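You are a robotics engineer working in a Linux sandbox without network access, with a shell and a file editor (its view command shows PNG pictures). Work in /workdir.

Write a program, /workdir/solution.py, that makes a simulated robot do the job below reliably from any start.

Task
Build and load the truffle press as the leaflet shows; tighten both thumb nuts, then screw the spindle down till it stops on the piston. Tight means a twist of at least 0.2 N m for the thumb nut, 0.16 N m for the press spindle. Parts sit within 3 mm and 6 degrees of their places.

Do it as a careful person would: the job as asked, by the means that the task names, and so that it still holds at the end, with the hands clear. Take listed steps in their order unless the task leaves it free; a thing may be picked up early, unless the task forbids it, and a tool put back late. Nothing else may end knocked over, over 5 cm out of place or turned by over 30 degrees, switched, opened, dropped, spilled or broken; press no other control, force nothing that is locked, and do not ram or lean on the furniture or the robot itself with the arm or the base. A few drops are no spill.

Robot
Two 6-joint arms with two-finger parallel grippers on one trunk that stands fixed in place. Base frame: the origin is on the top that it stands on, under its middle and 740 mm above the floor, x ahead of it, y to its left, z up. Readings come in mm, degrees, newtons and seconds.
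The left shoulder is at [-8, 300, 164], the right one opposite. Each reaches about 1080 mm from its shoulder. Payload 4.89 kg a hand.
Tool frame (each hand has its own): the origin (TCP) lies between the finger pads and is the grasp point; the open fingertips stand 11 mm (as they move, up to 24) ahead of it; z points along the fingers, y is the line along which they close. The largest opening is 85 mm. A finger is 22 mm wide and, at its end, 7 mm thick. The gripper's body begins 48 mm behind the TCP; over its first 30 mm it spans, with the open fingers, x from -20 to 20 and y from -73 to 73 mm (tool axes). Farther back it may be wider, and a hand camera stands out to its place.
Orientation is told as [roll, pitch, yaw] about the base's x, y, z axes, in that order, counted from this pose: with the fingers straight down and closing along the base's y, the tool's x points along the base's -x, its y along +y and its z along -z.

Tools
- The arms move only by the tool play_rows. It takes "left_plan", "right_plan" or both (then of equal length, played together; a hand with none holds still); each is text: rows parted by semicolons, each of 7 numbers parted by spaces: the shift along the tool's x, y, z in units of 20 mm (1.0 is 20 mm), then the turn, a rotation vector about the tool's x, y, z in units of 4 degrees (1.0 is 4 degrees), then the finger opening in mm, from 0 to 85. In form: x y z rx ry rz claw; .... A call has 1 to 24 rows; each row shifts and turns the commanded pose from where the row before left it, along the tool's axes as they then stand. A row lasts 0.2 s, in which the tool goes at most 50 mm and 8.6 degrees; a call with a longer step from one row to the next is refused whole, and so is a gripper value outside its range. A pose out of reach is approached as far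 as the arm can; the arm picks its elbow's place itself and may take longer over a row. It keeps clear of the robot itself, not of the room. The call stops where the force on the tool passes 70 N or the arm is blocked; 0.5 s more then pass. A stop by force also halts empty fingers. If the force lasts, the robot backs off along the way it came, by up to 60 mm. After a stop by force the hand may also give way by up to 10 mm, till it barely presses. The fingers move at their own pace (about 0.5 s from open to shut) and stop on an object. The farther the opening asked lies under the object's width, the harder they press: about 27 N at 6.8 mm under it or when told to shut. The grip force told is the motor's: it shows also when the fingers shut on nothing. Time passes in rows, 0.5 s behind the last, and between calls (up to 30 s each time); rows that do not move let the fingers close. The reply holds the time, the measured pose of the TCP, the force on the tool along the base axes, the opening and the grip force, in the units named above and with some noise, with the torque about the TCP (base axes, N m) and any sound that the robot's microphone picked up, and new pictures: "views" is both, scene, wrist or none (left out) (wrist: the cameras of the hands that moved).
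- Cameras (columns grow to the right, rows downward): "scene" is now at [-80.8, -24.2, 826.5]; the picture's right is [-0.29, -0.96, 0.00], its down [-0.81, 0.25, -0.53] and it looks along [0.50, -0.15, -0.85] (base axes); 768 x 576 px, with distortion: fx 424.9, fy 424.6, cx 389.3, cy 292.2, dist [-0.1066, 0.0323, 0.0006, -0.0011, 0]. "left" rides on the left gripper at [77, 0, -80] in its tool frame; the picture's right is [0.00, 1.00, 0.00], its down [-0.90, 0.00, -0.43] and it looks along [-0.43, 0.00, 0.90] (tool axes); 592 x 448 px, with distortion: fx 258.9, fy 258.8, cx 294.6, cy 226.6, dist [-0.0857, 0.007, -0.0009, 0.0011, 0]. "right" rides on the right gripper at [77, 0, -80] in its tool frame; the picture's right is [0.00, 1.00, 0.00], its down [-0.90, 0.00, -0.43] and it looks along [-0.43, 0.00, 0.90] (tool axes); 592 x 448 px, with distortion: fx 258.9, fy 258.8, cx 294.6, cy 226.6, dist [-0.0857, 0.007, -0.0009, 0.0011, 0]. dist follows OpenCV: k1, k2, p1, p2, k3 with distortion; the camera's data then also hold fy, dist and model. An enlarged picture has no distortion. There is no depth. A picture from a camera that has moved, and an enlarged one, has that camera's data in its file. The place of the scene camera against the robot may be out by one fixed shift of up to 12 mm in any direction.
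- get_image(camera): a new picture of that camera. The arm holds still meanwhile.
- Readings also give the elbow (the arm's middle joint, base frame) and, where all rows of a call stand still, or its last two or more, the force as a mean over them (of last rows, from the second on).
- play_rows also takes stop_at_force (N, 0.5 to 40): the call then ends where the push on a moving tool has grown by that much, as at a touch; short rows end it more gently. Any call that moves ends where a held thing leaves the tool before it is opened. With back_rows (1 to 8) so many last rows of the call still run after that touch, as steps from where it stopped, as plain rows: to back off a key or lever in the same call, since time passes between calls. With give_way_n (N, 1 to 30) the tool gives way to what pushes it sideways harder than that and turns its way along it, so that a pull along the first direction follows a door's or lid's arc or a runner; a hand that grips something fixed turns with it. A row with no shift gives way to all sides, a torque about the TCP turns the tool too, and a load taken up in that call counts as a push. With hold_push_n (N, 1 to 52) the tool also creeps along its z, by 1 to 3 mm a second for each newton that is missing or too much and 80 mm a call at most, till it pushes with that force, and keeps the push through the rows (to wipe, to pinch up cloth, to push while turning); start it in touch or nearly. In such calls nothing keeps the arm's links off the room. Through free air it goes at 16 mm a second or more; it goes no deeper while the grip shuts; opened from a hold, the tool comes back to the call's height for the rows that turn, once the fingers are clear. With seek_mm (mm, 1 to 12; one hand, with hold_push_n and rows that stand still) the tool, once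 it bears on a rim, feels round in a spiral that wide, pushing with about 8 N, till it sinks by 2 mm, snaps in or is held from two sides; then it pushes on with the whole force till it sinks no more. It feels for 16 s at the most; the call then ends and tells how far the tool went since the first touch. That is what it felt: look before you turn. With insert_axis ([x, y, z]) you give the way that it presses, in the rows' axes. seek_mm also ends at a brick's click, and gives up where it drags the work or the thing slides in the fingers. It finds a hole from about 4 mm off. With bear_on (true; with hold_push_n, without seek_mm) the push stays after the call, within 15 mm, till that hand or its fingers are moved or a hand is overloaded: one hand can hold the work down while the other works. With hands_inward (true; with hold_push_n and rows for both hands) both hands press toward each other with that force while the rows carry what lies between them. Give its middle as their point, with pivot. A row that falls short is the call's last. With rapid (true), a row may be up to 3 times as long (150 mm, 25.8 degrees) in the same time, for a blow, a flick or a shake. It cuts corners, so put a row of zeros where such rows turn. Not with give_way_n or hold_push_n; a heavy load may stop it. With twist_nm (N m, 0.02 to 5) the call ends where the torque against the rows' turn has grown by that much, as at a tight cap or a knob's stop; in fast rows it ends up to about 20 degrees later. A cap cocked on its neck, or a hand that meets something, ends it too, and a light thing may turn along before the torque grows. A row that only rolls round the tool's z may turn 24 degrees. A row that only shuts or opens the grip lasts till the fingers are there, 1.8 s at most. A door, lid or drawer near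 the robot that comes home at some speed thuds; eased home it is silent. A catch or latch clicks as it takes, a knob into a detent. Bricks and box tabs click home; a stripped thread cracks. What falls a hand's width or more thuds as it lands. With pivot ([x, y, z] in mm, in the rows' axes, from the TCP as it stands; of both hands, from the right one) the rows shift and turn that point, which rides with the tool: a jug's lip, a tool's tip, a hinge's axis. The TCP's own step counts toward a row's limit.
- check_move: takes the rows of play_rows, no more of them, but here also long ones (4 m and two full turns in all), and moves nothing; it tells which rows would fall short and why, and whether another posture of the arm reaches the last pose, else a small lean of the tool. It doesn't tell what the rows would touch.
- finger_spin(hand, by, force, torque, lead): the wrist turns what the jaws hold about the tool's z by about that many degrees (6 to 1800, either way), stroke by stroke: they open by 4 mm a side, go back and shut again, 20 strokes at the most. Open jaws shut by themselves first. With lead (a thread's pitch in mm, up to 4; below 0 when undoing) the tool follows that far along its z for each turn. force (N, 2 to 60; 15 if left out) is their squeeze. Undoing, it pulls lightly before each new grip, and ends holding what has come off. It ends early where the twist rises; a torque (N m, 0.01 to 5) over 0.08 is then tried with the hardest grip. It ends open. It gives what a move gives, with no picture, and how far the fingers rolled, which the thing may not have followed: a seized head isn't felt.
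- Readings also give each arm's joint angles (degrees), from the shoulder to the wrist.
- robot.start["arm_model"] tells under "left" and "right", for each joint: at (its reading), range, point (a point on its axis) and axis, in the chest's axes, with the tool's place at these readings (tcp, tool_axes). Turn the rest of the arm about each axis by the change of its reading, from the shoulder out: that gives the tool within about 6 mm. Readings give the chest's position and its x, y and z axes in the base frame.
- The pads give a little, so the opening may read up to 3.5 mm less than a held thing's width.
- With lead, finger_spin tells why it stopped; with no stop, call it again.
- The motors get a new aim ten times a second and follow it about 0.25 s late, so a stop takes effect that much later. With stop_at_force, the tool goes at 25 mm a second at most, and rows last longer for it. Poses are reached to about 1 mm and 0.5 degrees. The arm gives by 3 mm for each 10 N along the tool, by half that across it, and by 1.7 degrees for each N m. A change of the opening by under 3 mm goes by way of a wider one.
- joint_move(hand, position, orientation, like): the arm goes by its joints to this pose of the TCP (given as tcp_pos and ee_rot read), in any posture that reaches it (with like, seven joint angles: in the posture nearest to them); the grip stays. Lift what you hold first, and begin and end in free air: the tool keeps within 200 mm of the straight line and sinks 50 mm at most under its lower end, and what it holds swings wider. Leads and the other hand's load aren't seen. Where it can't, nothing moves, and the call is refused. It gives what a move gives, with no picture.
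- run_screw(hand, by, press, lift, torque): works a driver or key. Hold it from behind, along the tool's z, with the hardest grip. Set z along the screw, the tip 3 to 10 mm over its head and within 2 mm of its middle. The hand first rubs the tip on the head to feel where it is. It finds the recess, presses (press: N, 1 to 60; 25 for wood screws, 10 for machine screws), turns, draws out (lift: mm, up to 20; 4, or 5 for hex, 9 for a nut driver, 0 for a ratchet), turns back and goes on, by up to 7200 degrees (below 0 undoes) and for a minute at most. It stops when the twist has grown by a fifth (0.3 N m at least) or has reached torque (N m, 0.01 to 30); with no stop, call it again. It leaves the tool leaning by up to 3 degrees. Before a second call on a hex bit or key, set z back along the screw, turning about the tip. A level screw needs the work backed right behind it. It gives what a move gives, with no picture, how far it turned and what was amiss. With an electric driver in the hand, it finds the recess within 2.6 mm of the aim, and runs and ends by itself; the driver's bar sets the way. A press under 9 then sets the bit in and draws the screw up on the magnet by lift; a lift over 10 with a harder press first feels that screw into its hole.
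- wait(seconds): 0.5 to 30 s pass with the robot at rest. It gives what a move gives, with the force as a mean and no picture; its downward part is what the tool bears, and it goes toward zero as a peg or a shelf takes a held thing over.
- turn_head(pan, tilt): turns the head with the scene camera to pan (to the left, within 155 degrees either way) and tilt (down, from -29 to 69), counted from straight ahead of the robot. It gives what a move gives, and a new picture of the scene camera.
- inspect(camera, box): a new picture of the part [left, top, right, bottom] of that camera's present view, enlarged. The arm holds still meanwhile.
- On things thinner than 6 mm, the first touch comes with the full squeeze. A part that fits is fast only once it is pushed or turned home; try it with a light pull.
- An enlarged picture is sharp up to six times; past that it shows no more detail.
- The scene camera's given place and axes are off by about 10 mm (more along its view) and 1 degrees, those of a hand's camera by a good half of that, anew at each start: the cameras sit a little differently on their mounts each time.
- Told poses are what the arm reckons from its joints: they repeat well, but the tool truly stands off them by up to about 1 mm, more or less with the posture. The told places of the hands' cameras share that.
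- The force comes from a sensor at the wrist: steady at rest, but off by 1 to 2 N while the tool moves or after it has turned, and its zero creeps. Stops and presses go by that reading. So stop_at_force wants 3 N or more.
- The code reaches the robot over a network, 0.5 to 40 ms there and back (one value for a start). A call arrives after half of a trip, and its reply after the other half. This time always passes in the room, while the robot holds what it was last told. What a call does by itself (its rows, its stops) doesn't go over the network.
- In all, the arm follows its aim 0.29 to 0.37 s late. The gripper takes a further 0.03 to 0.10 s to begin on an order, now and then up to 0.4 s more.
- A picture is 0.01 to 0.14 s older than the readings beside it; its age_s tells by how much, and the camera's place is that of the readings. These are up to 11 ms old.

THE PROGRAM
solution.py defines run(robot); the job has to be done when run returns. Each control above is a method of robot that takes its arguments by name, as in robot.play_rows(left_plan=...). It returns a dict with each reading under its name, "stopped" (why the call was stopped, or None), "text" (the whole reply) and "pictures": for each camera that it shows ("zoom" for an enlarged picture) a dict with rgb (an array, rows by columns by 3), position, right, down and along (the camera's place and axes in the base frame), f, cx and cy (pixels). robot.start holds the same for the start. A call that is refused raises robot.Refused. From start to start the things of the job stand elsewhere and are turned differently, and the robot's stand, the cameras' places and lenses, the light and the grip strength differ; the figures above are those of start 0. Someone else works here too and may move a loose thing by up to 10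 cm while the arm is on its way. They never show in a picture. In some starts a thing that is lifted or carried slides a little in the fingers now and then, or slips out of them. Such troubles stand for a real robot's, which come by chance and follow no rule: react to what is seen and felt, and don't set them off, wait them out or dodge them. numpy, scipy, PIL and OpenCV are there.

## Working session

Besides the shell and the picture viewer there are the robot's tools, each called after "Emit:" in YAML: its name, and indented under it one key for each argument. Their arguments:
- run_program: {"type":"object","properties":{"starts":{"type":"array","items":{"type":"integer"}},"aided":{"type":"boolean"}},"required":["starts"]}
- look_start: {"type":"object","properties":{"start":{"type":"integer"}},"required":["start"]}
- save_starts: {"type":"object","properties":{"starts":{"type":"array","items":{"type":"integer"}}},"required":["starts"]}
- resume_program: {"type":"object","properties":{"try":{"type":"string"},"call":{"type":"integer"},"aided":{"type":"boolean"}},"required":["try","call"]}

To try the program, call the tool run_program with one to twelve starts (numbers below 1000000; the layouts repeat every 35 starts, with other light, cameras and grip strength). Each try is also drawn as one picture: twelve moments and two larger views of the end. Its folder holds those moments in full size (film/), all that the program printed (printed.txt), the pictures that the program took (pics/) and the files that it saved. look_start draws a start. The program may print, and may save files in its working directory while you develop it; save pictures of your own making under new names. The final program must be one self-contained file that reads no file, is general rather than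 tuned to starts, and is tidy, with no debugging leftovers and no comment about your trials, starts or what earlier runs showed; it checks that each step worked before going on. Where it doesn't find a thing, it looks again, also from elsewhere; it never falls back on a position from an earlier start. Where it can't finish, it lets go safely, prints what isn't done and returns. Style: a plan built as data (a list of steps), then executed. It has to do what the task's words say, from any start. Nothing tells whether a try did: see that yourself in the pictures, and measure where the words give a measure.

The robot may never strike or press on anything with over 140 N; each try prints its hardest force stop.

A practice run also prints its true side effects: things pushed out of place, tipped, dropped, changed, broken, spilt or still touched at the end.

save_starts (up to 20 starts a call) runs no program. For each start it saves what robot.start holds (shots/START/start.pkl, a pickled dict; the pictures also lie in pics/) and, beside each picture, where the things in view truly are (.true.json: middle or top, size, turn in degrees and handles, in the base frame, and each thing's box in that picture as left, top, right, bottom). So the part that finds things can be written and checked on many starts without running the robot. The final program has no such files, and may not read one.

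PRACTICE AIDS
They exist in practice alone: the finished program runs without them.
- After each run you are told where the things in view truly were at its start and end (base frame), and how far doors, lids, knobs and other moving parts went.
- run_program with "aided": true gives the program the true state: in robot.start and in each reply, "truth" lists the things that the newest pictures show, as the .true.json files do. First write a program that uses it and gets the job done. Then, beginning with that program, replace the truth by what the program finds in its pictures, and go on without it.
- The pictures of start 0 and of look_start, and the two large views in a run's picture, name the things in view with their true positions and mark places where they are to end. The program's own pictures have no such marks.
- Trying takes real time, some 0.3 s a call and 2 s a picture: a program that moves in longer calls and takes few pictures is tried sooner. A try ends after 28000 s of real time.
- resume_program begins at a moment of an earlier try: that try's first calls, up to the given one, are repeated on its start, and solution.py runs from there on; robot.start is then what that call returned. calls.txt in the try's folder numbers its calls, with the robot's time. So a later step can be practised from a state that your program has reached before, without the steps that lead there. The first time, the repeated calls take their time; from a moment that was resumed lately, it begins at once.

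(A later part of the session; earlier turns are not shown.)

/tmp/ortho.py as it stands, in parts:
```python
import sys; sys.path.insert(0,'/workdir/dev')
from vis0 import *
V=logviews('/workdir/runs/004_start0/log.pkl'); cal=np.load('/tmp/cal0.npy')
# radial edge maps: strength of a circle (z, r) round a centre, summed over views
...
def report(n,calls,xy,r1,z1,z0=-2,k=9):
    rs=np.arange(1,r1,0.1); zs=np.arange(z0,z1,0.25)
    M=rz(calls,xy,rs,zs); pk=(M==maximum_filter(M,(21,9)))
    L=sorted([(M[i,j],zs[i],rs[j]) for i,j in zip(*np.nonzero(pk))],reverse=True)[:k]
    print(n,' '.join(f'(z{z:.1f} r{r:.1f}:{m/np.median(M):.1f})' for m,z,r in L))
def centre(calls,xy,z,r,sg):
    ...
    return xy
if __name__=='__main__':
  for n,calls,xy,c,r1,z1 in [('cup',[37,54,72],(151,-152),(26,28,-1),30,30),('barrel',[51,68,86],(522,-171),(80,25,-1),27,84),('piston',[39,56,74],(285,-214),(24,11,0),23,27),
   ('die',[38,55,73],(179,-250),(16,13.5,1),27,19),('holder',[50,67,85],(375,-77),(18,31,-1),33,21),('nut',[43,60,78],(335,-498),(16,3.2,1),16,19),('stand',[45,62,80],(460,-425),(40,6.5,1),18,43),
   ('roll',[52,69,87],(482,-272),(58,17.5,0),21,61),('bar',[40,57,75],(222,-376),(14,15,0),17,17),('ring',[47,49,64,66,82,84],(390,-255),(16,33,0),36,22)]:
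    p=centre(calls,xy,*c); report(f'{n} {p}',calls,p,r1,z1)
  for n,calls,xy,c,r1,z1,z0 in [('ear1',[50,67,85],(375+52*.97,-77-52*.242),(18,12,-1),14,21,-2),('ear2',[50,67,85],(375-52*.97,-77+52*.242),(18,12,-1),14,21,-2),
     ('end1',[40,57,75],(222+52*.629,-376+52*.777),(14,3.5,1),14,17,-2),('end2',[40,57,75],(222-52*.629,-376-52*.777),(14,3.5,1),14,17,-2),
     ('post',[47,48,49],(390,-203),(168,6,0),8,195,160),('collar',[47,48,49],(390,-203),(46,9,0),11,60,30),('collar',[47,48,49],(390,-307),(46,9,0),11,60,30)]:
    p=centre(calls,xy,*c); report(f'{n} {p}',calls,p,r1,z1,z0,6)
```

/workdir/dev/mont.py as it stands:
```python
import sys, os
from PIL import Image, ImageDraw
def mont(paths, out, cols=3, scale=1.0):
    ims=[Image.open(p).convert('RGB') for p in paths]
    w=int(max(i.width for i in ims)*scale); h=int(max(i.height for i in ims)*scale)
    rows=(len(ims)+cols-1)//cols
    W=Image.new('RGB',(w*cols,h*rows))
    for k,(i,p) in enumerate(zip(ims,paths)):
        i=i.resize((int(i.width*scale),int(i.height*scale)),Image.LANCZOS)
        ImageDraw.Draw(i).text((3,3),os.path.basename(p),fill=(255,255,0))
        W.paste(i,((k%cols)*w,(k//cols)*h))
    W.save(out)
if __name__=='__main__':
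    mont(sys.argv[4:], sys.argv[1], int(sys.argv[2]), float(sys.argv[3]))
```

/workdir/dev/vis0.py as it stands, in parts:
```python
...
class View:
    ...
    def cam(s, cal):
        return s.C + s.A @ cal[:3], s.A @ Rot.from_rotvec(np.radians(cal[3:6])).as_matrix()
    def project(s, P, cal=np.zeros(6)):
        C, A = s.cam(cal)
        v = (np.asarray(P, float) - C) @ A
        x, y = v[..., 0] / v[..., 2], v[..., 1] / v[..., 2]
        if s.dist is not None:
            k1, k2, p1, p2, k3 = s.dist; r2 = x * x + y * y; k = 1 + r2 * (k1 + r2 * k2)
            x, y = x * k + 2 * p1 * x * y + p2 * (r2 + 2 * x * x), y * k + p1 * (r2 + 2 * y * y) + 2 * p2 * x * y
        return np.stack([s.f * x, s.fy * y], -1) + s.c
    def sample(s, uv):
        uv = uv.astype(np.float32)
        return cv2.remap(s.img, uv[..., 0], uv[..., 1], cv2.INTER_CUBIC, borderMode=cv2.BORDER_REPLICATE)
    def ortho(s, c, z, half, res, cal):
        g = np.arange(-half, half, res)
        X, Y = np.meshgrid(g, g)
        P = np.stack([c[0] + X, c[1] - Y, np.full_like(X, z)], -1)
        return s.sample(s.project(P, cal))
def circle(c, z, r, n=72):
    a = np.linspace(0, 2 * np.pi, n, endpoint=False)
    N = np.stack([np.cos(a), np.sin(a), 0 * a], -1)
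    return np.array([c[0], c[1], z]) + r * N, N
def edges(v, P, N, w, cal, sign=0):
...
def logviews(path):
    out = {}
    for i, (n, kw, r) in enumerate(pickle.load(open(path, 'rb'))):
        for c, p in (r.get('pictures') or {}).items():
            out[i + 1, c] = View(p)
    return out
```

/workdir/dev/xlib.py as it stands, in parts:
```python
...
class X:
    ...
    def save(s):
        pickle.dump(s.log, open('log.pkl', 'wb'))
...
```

```bash
cd /workdir/runs/005_start0/pics; python3 ../../../dev/mont.py /tmp/a.png 3 0.85 060_zoom.png 064_zoom.png 065_zoom.png 066_zoom.png 067_zoom.png 072_zoom.png
cat > /tmp/cal.py <<'EOF'
import sys; sys.path.insert(0,'/workdir/dev')
from vis0 import *
V=logviews('/workdir/runs/004_start0/log.pkl')
V.update({(k[0]+100,k[1]):v for k,v in logviews('/workdir/runs/005_start0/log.pkl').items()})
O={'cup':([37,54,72,129,139],(151,-152),[(26,28,-1),(26,25,1)]),
 'barrel':([51,68,86,112,122,130,149],(522,-171),[(80,25,-1)]),
 'piston':([39,56,74],(285,-214),[(24,11,0)]),
 'die':([38,55,73],(179,-250),[(16,13.4,1)]),
 'holder':([50,67,85,109,120,128],(375,-77),[(18,31,-1)]),
 'nut1':([42,59,77],(494,-511),[(16,3.2,1)]),
 'nut2':([43,60,78,114,141,151],(335,-498),[(16,3.2,1)]),
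 'stand':([45,62,80,111,121,138,148],(460,-425),[(40,6.5,1),(40,16,-1)]),
}
def locate(v,xy,cs,cal):
    g=np.arange(-8,8.1,1); D=np.stack(np.meshgrid(g,g,[0]),-1).reshape(-1,3); sc=0
    for z,r,sg in cs:
        P,N=circle(xy,z,r,36)
        d=v.sample(v.project(D[:,None]+P+0.9*N,cal))-v.sample(v.project(D[:,None]+P-0.9*N,cal))
        sc=sc+np.sqrt(np.maximum(sg*d.sum(-1),0) if sg else np.abs(d).sum(-1)).mean(1)
    return xy+D[sc.argmax(),:2]
cal=np.zeros(6); obs=[]
for k,(n,(calls,xy,cs)) in enumerate(O.items()):
    for c in calls:
        v=V[c,'zoom']; p=locate(v,xy,cs,cal)
        for j,(z,r,sg) in enumerate(cs):
            P,N=circle(p,z,r); uv,g=edges(v,P,N,1.6,cal,sg); ok=g>0.3*np.percentile(g,75)
            obs.append((v,k,j,z,uv[ok]))
names=list(O); idx={}
x0=list(np.zeros(6))
for k,n in enumerate(names):
    idx[k]=len(x0); x0+=list(O[n][1])+[c[1] for c in O[n][2]]
def back(v,uv,z,cal):
    C,A=v.cam(cal); d=np.c_[(uv-v.c)/v.f,np.ones(len(uv))]@A.T
    return C+d*((z-C[2])/d[:,2])[:,None]
def res(x):
    out=[]
    for v,k,j,z,uv in obs:
        P=back(v,uv,z,x[:6]); out.append(np.linalg.norm(P[:,:2]-x[idx[k]:idx[k]+2],axis=1)-x[idx[k]+2+j])
    return np.concatenate(out)
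s=least_squares(res,np.array(x0,float),loss='soft_l1',f_scale=0.2)
print('cal',s.x[:6],'rms',np.median(np.abs(s.fun))*1.48)
for k,n in enumerate(names):
    d=[]
    for (v,kk,j,z,uv) in obs:
        if kk==k and j==0:
            P=back(v,uv,z,s.x[:6])
            f=least_squares(lambda q:np.linalg.norm(P[:,:2]-q[:2],axis=1)-q[2],[*s.x[idx[k]:idx[k]+2],s.x[idx[k]+2+j]],loss='cauchy',f_scale=0.1)
            d.append(f.x[:2]-s.x[idx[k]:idx[k]+2])
    print(n,s.x[idx[k]:idx[k]+2]-O[n][1],s.x[idx[k]+2:idx[k]+2+len(O[n][2])],'scatter',np.round(np.linalg.norm(d,axis=1),2))
np.save('/tmp/cal0.npy',s.x[:6])
EOF
python3 /tmp/cal.py
cd /workdir; python3 - <<'EOF'
s=open('/tmp/ortho.py').read()
s=s.replace("; cal=np.load","; V.update({(k[0]+100,k[1]):v for k,v in logviews('/workdir/runs/005_start0/log.pkl').items()}); cal=np.load")
s=s[:s.index("if __name__")]+'''
if __name__=='__main__':
  H=[50,67,85,109,120,128]; B=[40,57,75,136,146]
  for n,calls,xy,c,r1,z1,z0,k in [('cup',[37,54,72,129,139],(151,-152),(26,28,-1),30,30,-2,4),('barrel',[51,68,86,112,122,130,149],(522,-171),(80,25,-1),27,84,70,4),('piston',[39,56,74],(285,-214),(24,11,0),23,27,-2,5),
   ('die',[38,55,73],(179,-250),(16,13.5,1),27,19,-2,6),('holder',H,(375,-77),(18,31,-1),33,21,-2,7),('nut',[43,60,78,114,141,151],(335,-498),(16,3.2,1),16,19,-2,6),
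   ('roll',[52,69,87,113,123,140,150],(482,-272),(58,17.5,0),21,61,45,3),('bar',B,(222,-376),(14,15,0),17,17,-2,4),('ring',[49,66,84,104,116,125,133,143],(390,-255),(16,33,0),36,22,5,6),
   ('ear1',H,(375+52*.97,-77-52*.242),(14,12,-1),14,21,-2,3),('ear2',H,(375-52*.97,-77+52*.242),(14,12,-1),14,21,-2,3),
     ('end1',B,(222+52*.629,-376+52*.777),(14,3.5,1),14,17,-2,3),('end2',B,(222-52*.629,-376-52*.777),(14,3.5,1),14,17,-2,3),
     ('p1',[107,135,145],(390,-307),(168,6,0),8,195,160,6),('p2',[108,119,127],(390,-203),(168,6,0),8,195,160,6),('c2',[106,118,126],(390,-203),(46,9,0),11,60,30,4),('c1',[105,117,134,144],(390,-307),(46,9,0),11,60,30,4)]:
    p=centre(calls,xy,*c); report(f'{n} {p}',calls,p,r1,z1,z0,k)
'''
open('/tmp/ortho.py','w').write(s)
EOF
python3 /tmp/ortho.py
```

```text
cal [-3.52  1.59 -5.06  0.35  0.17 -0.17] rms 0.12477413758320549
cup [ 0.44 -0.51] [27.95 24.84] scatter [0.22 0.13 0.22 0.25 0.25]
barrel [0.9  0.07] [25.03] scatter [0.52 0.09 0.17 0.04 0.17 0.13 0.06]
piston [0.57 0.1 ] [11.02] scatter [0.07 0.14 0.12]
die [0.12 0.34] [13.42] scatter [0.08 0.04 0.08]
holder [ 0.84 -0.21] [31.01] scatter [0.31 0.05 0.35 0.19 0.18 0.15]
nut1 [0.24 0.36] [3.23] scatter [0.16 0.09 0.14]
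nut2 [ 0.85 -0.3 ] [3.21] scatter [0.09 0.13 0.12 0.06 0.15 0.27]
stand [0.62 0.06] [ 6.51 16.02] scatter [0.08 0.19 0.09 0.06 0.09 0.07 0.2 ]
cup [ 151.44 -152.49] (z26.0 r28.0:7.4) (z26.0 r24.9:5.4) (z22.0 r26.7:3.0) (z29.5 r26.7:2.6)
barrel [ 522.89 -170.93] (z80.0 r25.0:9.7) (z80.2 r22.4:9.1) (z78.5 r20.9:7.9) (z83.5 r23.5:5.3)
piston [ 285.57 -213.9 ] (z12.2 r20.4:6.4) (z23.8 r11.0:4.3) (z2.8 r20.5:2.4) (z13.0 r11.1:1.8) (z18.0 r12.2:1.7)
die [ 179.12 -249.66] (z16.0 r13.4:5.7) (z4.0 r25.0:5.1) (z16.0 r16.5:3.0) (z0.2 r10.9:2.3) (z5.0 r16.7:2.0) (z8.0 r11.0:1.8)
holder [375.83 -77.21] (z4.0 r18.8:4.7) (z18.0 r31.0:4.3) (z18.0 r27.3:4.1) (z4.0 r25.5:2.6) (z14.8 r25.3:2.6) (z12.5 r29.1:1.8) (z9.2 r30.0:1.7)
nut [ 335.84 -498.29] (z16.0 r3.2:6.3) (z16.0 r11.7:4.1) (z13.5 r13.6:2.2) (z9.8 r1.3:2.0) (z-0.8 r1.0:1.3) (z6.8 r9.2:1.3)
roll [ 482.93 -272.74] (z57.2 r17.4:3.2) (z55.2 r18.6:2.8) (z54.2 r15.1:1.2)
bar [ 222.3  -376.39] (z14.0 r7.9:3.8) (z12.5 r6.5:3.0) (z13.8 r15.1:2.6) (z3.2 r1.0:1.6)
ring [ 388.86 -255.49] (z20.5 r29.5:3.4) (z11.8 r32.5:2.8) (z10.8 r30.8:2.7) (z5.2 r32.0:2.7) (z18.2 r27.8:2.6) (z18.0 r33.1:2.3)
ear1 [426.32 -89.78] (z14.0 r6.4:4.0) (z13.8 r12.1:3.3) (z0.5 r6.7:1.5)
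ear2 [325.47 -64.65] (z14.0 r6.5:4.7) (z13.8 r12.1:3.5) (z20.8 r9.1:1.5)
end1 [ 254.62 -335.78] (z13.8 r3.4:5.2) (z13.8 r12.1:3.0) (z8.5 r1.0:1.6)
end2 [ 189.99 -417.02] (z13.8 r3.4:4.6) (z13.8 r12.0:2.8) (z9.0 r1.0:1.9)
p1 [ 389.45 -306.43] (z167.5 r6.0:1.6) (z172.5 r1.0:1.6) (z191.8 r2.0:1.6) (z163.8 r1.0:1.6) (z190.5 r2.9:1.5) (z164.0 r4.8:1.5)
p2 [ 390.29 -203.39] (z190.5 r2.0:2.0) (z165.8 r5.9:1.9) (z189.8 r2.6:1.9) (z161.8 r2.2:1.6) (z166.8 r2.9:1.6) (z160.2 r1.0:1.5)
c2 [ 389.98 -201.99] (z52.0 r8.7:1.8) (z49.2 r6.1:1.8) (z54.8 r9.3:1.7) (z59.8 r7.1:1.6)
c1 [ 389.75 -308.15] (z47.2 r9.0:1.7) (z52.8 r6.8:1.6) (z58.8 r8.7:1.5) (z44.5 r5.4:1.5)
```

View /tmp/a.png

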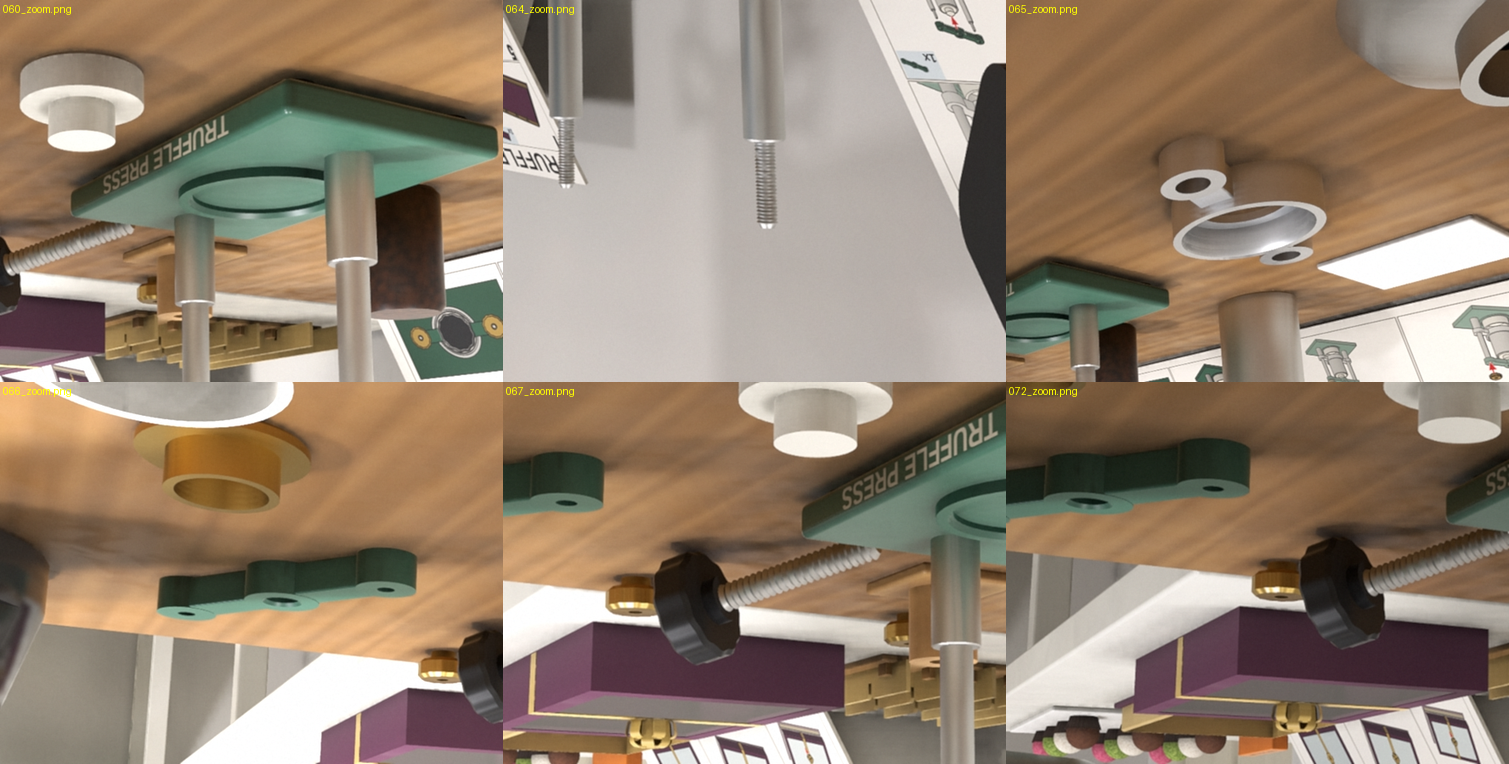

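```bash
cd /workdir; cat > /tmp/fr.py <<'EOF'
import sys; sys.path.insert(0,'/tmp')
from ortho import *
F=[49,66,84,104,116,125,133,143]
c=np.array([390.6,-255.0])
for n,calls,xy,r1,z1,z0,k in [('ring',F,c,36,26,8,6),('c1',[105,117,134,144],c+[0,-52],11,60,35,5),('c2',[106,118,126],c+[0,52],11,60,35,5),('p1',[107,135,145],c+[0,-52],8,195,158,6),('p2',[108,119,127],c+[0,52],8,195,158,6)]:
    report(n,calls,xy,r1,z1,z0,k)
# base edges
for name,ax,sg in (('x+',0,1),('x-',0,-1),('y+',1,1),('y-',1,-1)):
    rs=np.arange(44,56,0.1)+(30 if ax else 0); zs=np.arange(-2,20,0.25); M=np.zeros((len(zs),len(rs)))
    for cc in F:
        v=V[cc,'zoom']
        for i,z in enumerate(zs):
            P=np.zeros((40,len(rs),3)); P[...,ax]=c[ax]+sg*rs; P[...,1-ax]=c[1-ax]+np.linspace(-40,40,40)[:,None]; P[...,2]=z
            I=v.sample(v.project(P,cal)); M[i]+=np.sqrt(np.linalg.norm(np.gradient(I,axis=1),axis=-1)).mean(0)
    pk=(M==maximum_filter(M,(21,9)))
    L=sorted([(M[i,j],zs[i],rs[j]) for i,j in zip(*np.nonzero(pk))],reverse=True)[:4]
    print(name,' '.join(f'(z{z:.1f} r{r:.1f}:{m/np.median(M):.1f})' for m,z,r in L))
# spindle in its own axial plane
from PIL import Image
ims=[]
for cc in [44,61,79,110,137,147]:
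    v=V[cc,'zoom']
    d=np.array([np.cos(np.radians(57))*np.sin(np.radians(77)),np.sin(np.radians(57))*np.sin(np.radians(77)),-np.cos(np.radians(77))])
    o=np.array([362.6,-401,16.]); C,_=v.cam(cal); e=np.cross(d,o-C); e/=np.linalg.norm(e)
    a,b=np.meshgrid(np.arange(-55,55,0.125),np.arange(-28,28,0.125))
    I=v.sample(v.project(o+a[...,None]*d+b[...,None]*e,cal)).clip(0,255).astype(np.uint8)
    for t in range(-50,51,10): I[:12,int((t+55)*8)]=(255,255,0); I[218:230,int((t+55)*8)]=(255,255,0)
    for t in range(-20,21,10): I[int((t+28)*8),:12]=(255,255,0)
    ims.append(I)
Image.fromarray(np.vstack([np.hstack(ims[i:i+2]) for i in (0,2,4)])).save('/tmp/a.png')
EOF
python3 /tmp/fr.py
```

```text
ring (z20.0 r30.9:4.9) (z20.0 r35.0:4.2) (z16.5 r28.9:4.0) (z13.5 r30.4:3.1) (z25.0 r27.4:2.5) (z11.0 r32.4:2.5)
c1 (z54.0 r8.7:2.9) (z56.0 r6.0:2.1) (z39.0 r3.6:1.3) (z35.0 r2.1:1.1) (z35.0 r9.1:1.1)
c2 (z54.8 r8.7:2.9) (z56.2 r6.0:2.0) (z59.8 r6.1:2.0) (z48.5 r5.0:1.7) (z42.5 r1.3:1.2)
p1 (z165.0 r5.8:2.1) (z190.2 r2.2:1.9) (z188.2 r3.0:1.8) (z166.2 r2.7:1.6) (z181.8 r3.2:1.5) (z178.2 r3.0:1.5)
p2 (z165.0 r5.7:2.5) (z190.0 r2.2:2.3) (z187.2 r1.0:1.7) (z166.2 r2.8:1.7) (z161.0 r2.1:1.6) (z176.2 r3.1:1.6)
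x+ (z16.5 r47.2:2.0) (z19.8 r47.7:2.0) (z14.2 r49.6:2.0) (z9.5 r49.5:1.8)
x- (z11.8 r50.5:2.2) (z14.0 r49.8:2.1) (z17.2 r49.0:1.8) (z19.8 r47.6:1.8)
y+ (z15.0 r77.6:3.1) (z13.8 r79.7:2.7) (z-0.2 r82.0:2.2) (z9.5 r82.3:1.4)
y- (z14.2 r79.6:2.4) (z16.8 r77.4:2.1) (z-2.0 r82.0:1.3) (z-0.5 r83.3:1.3)
```

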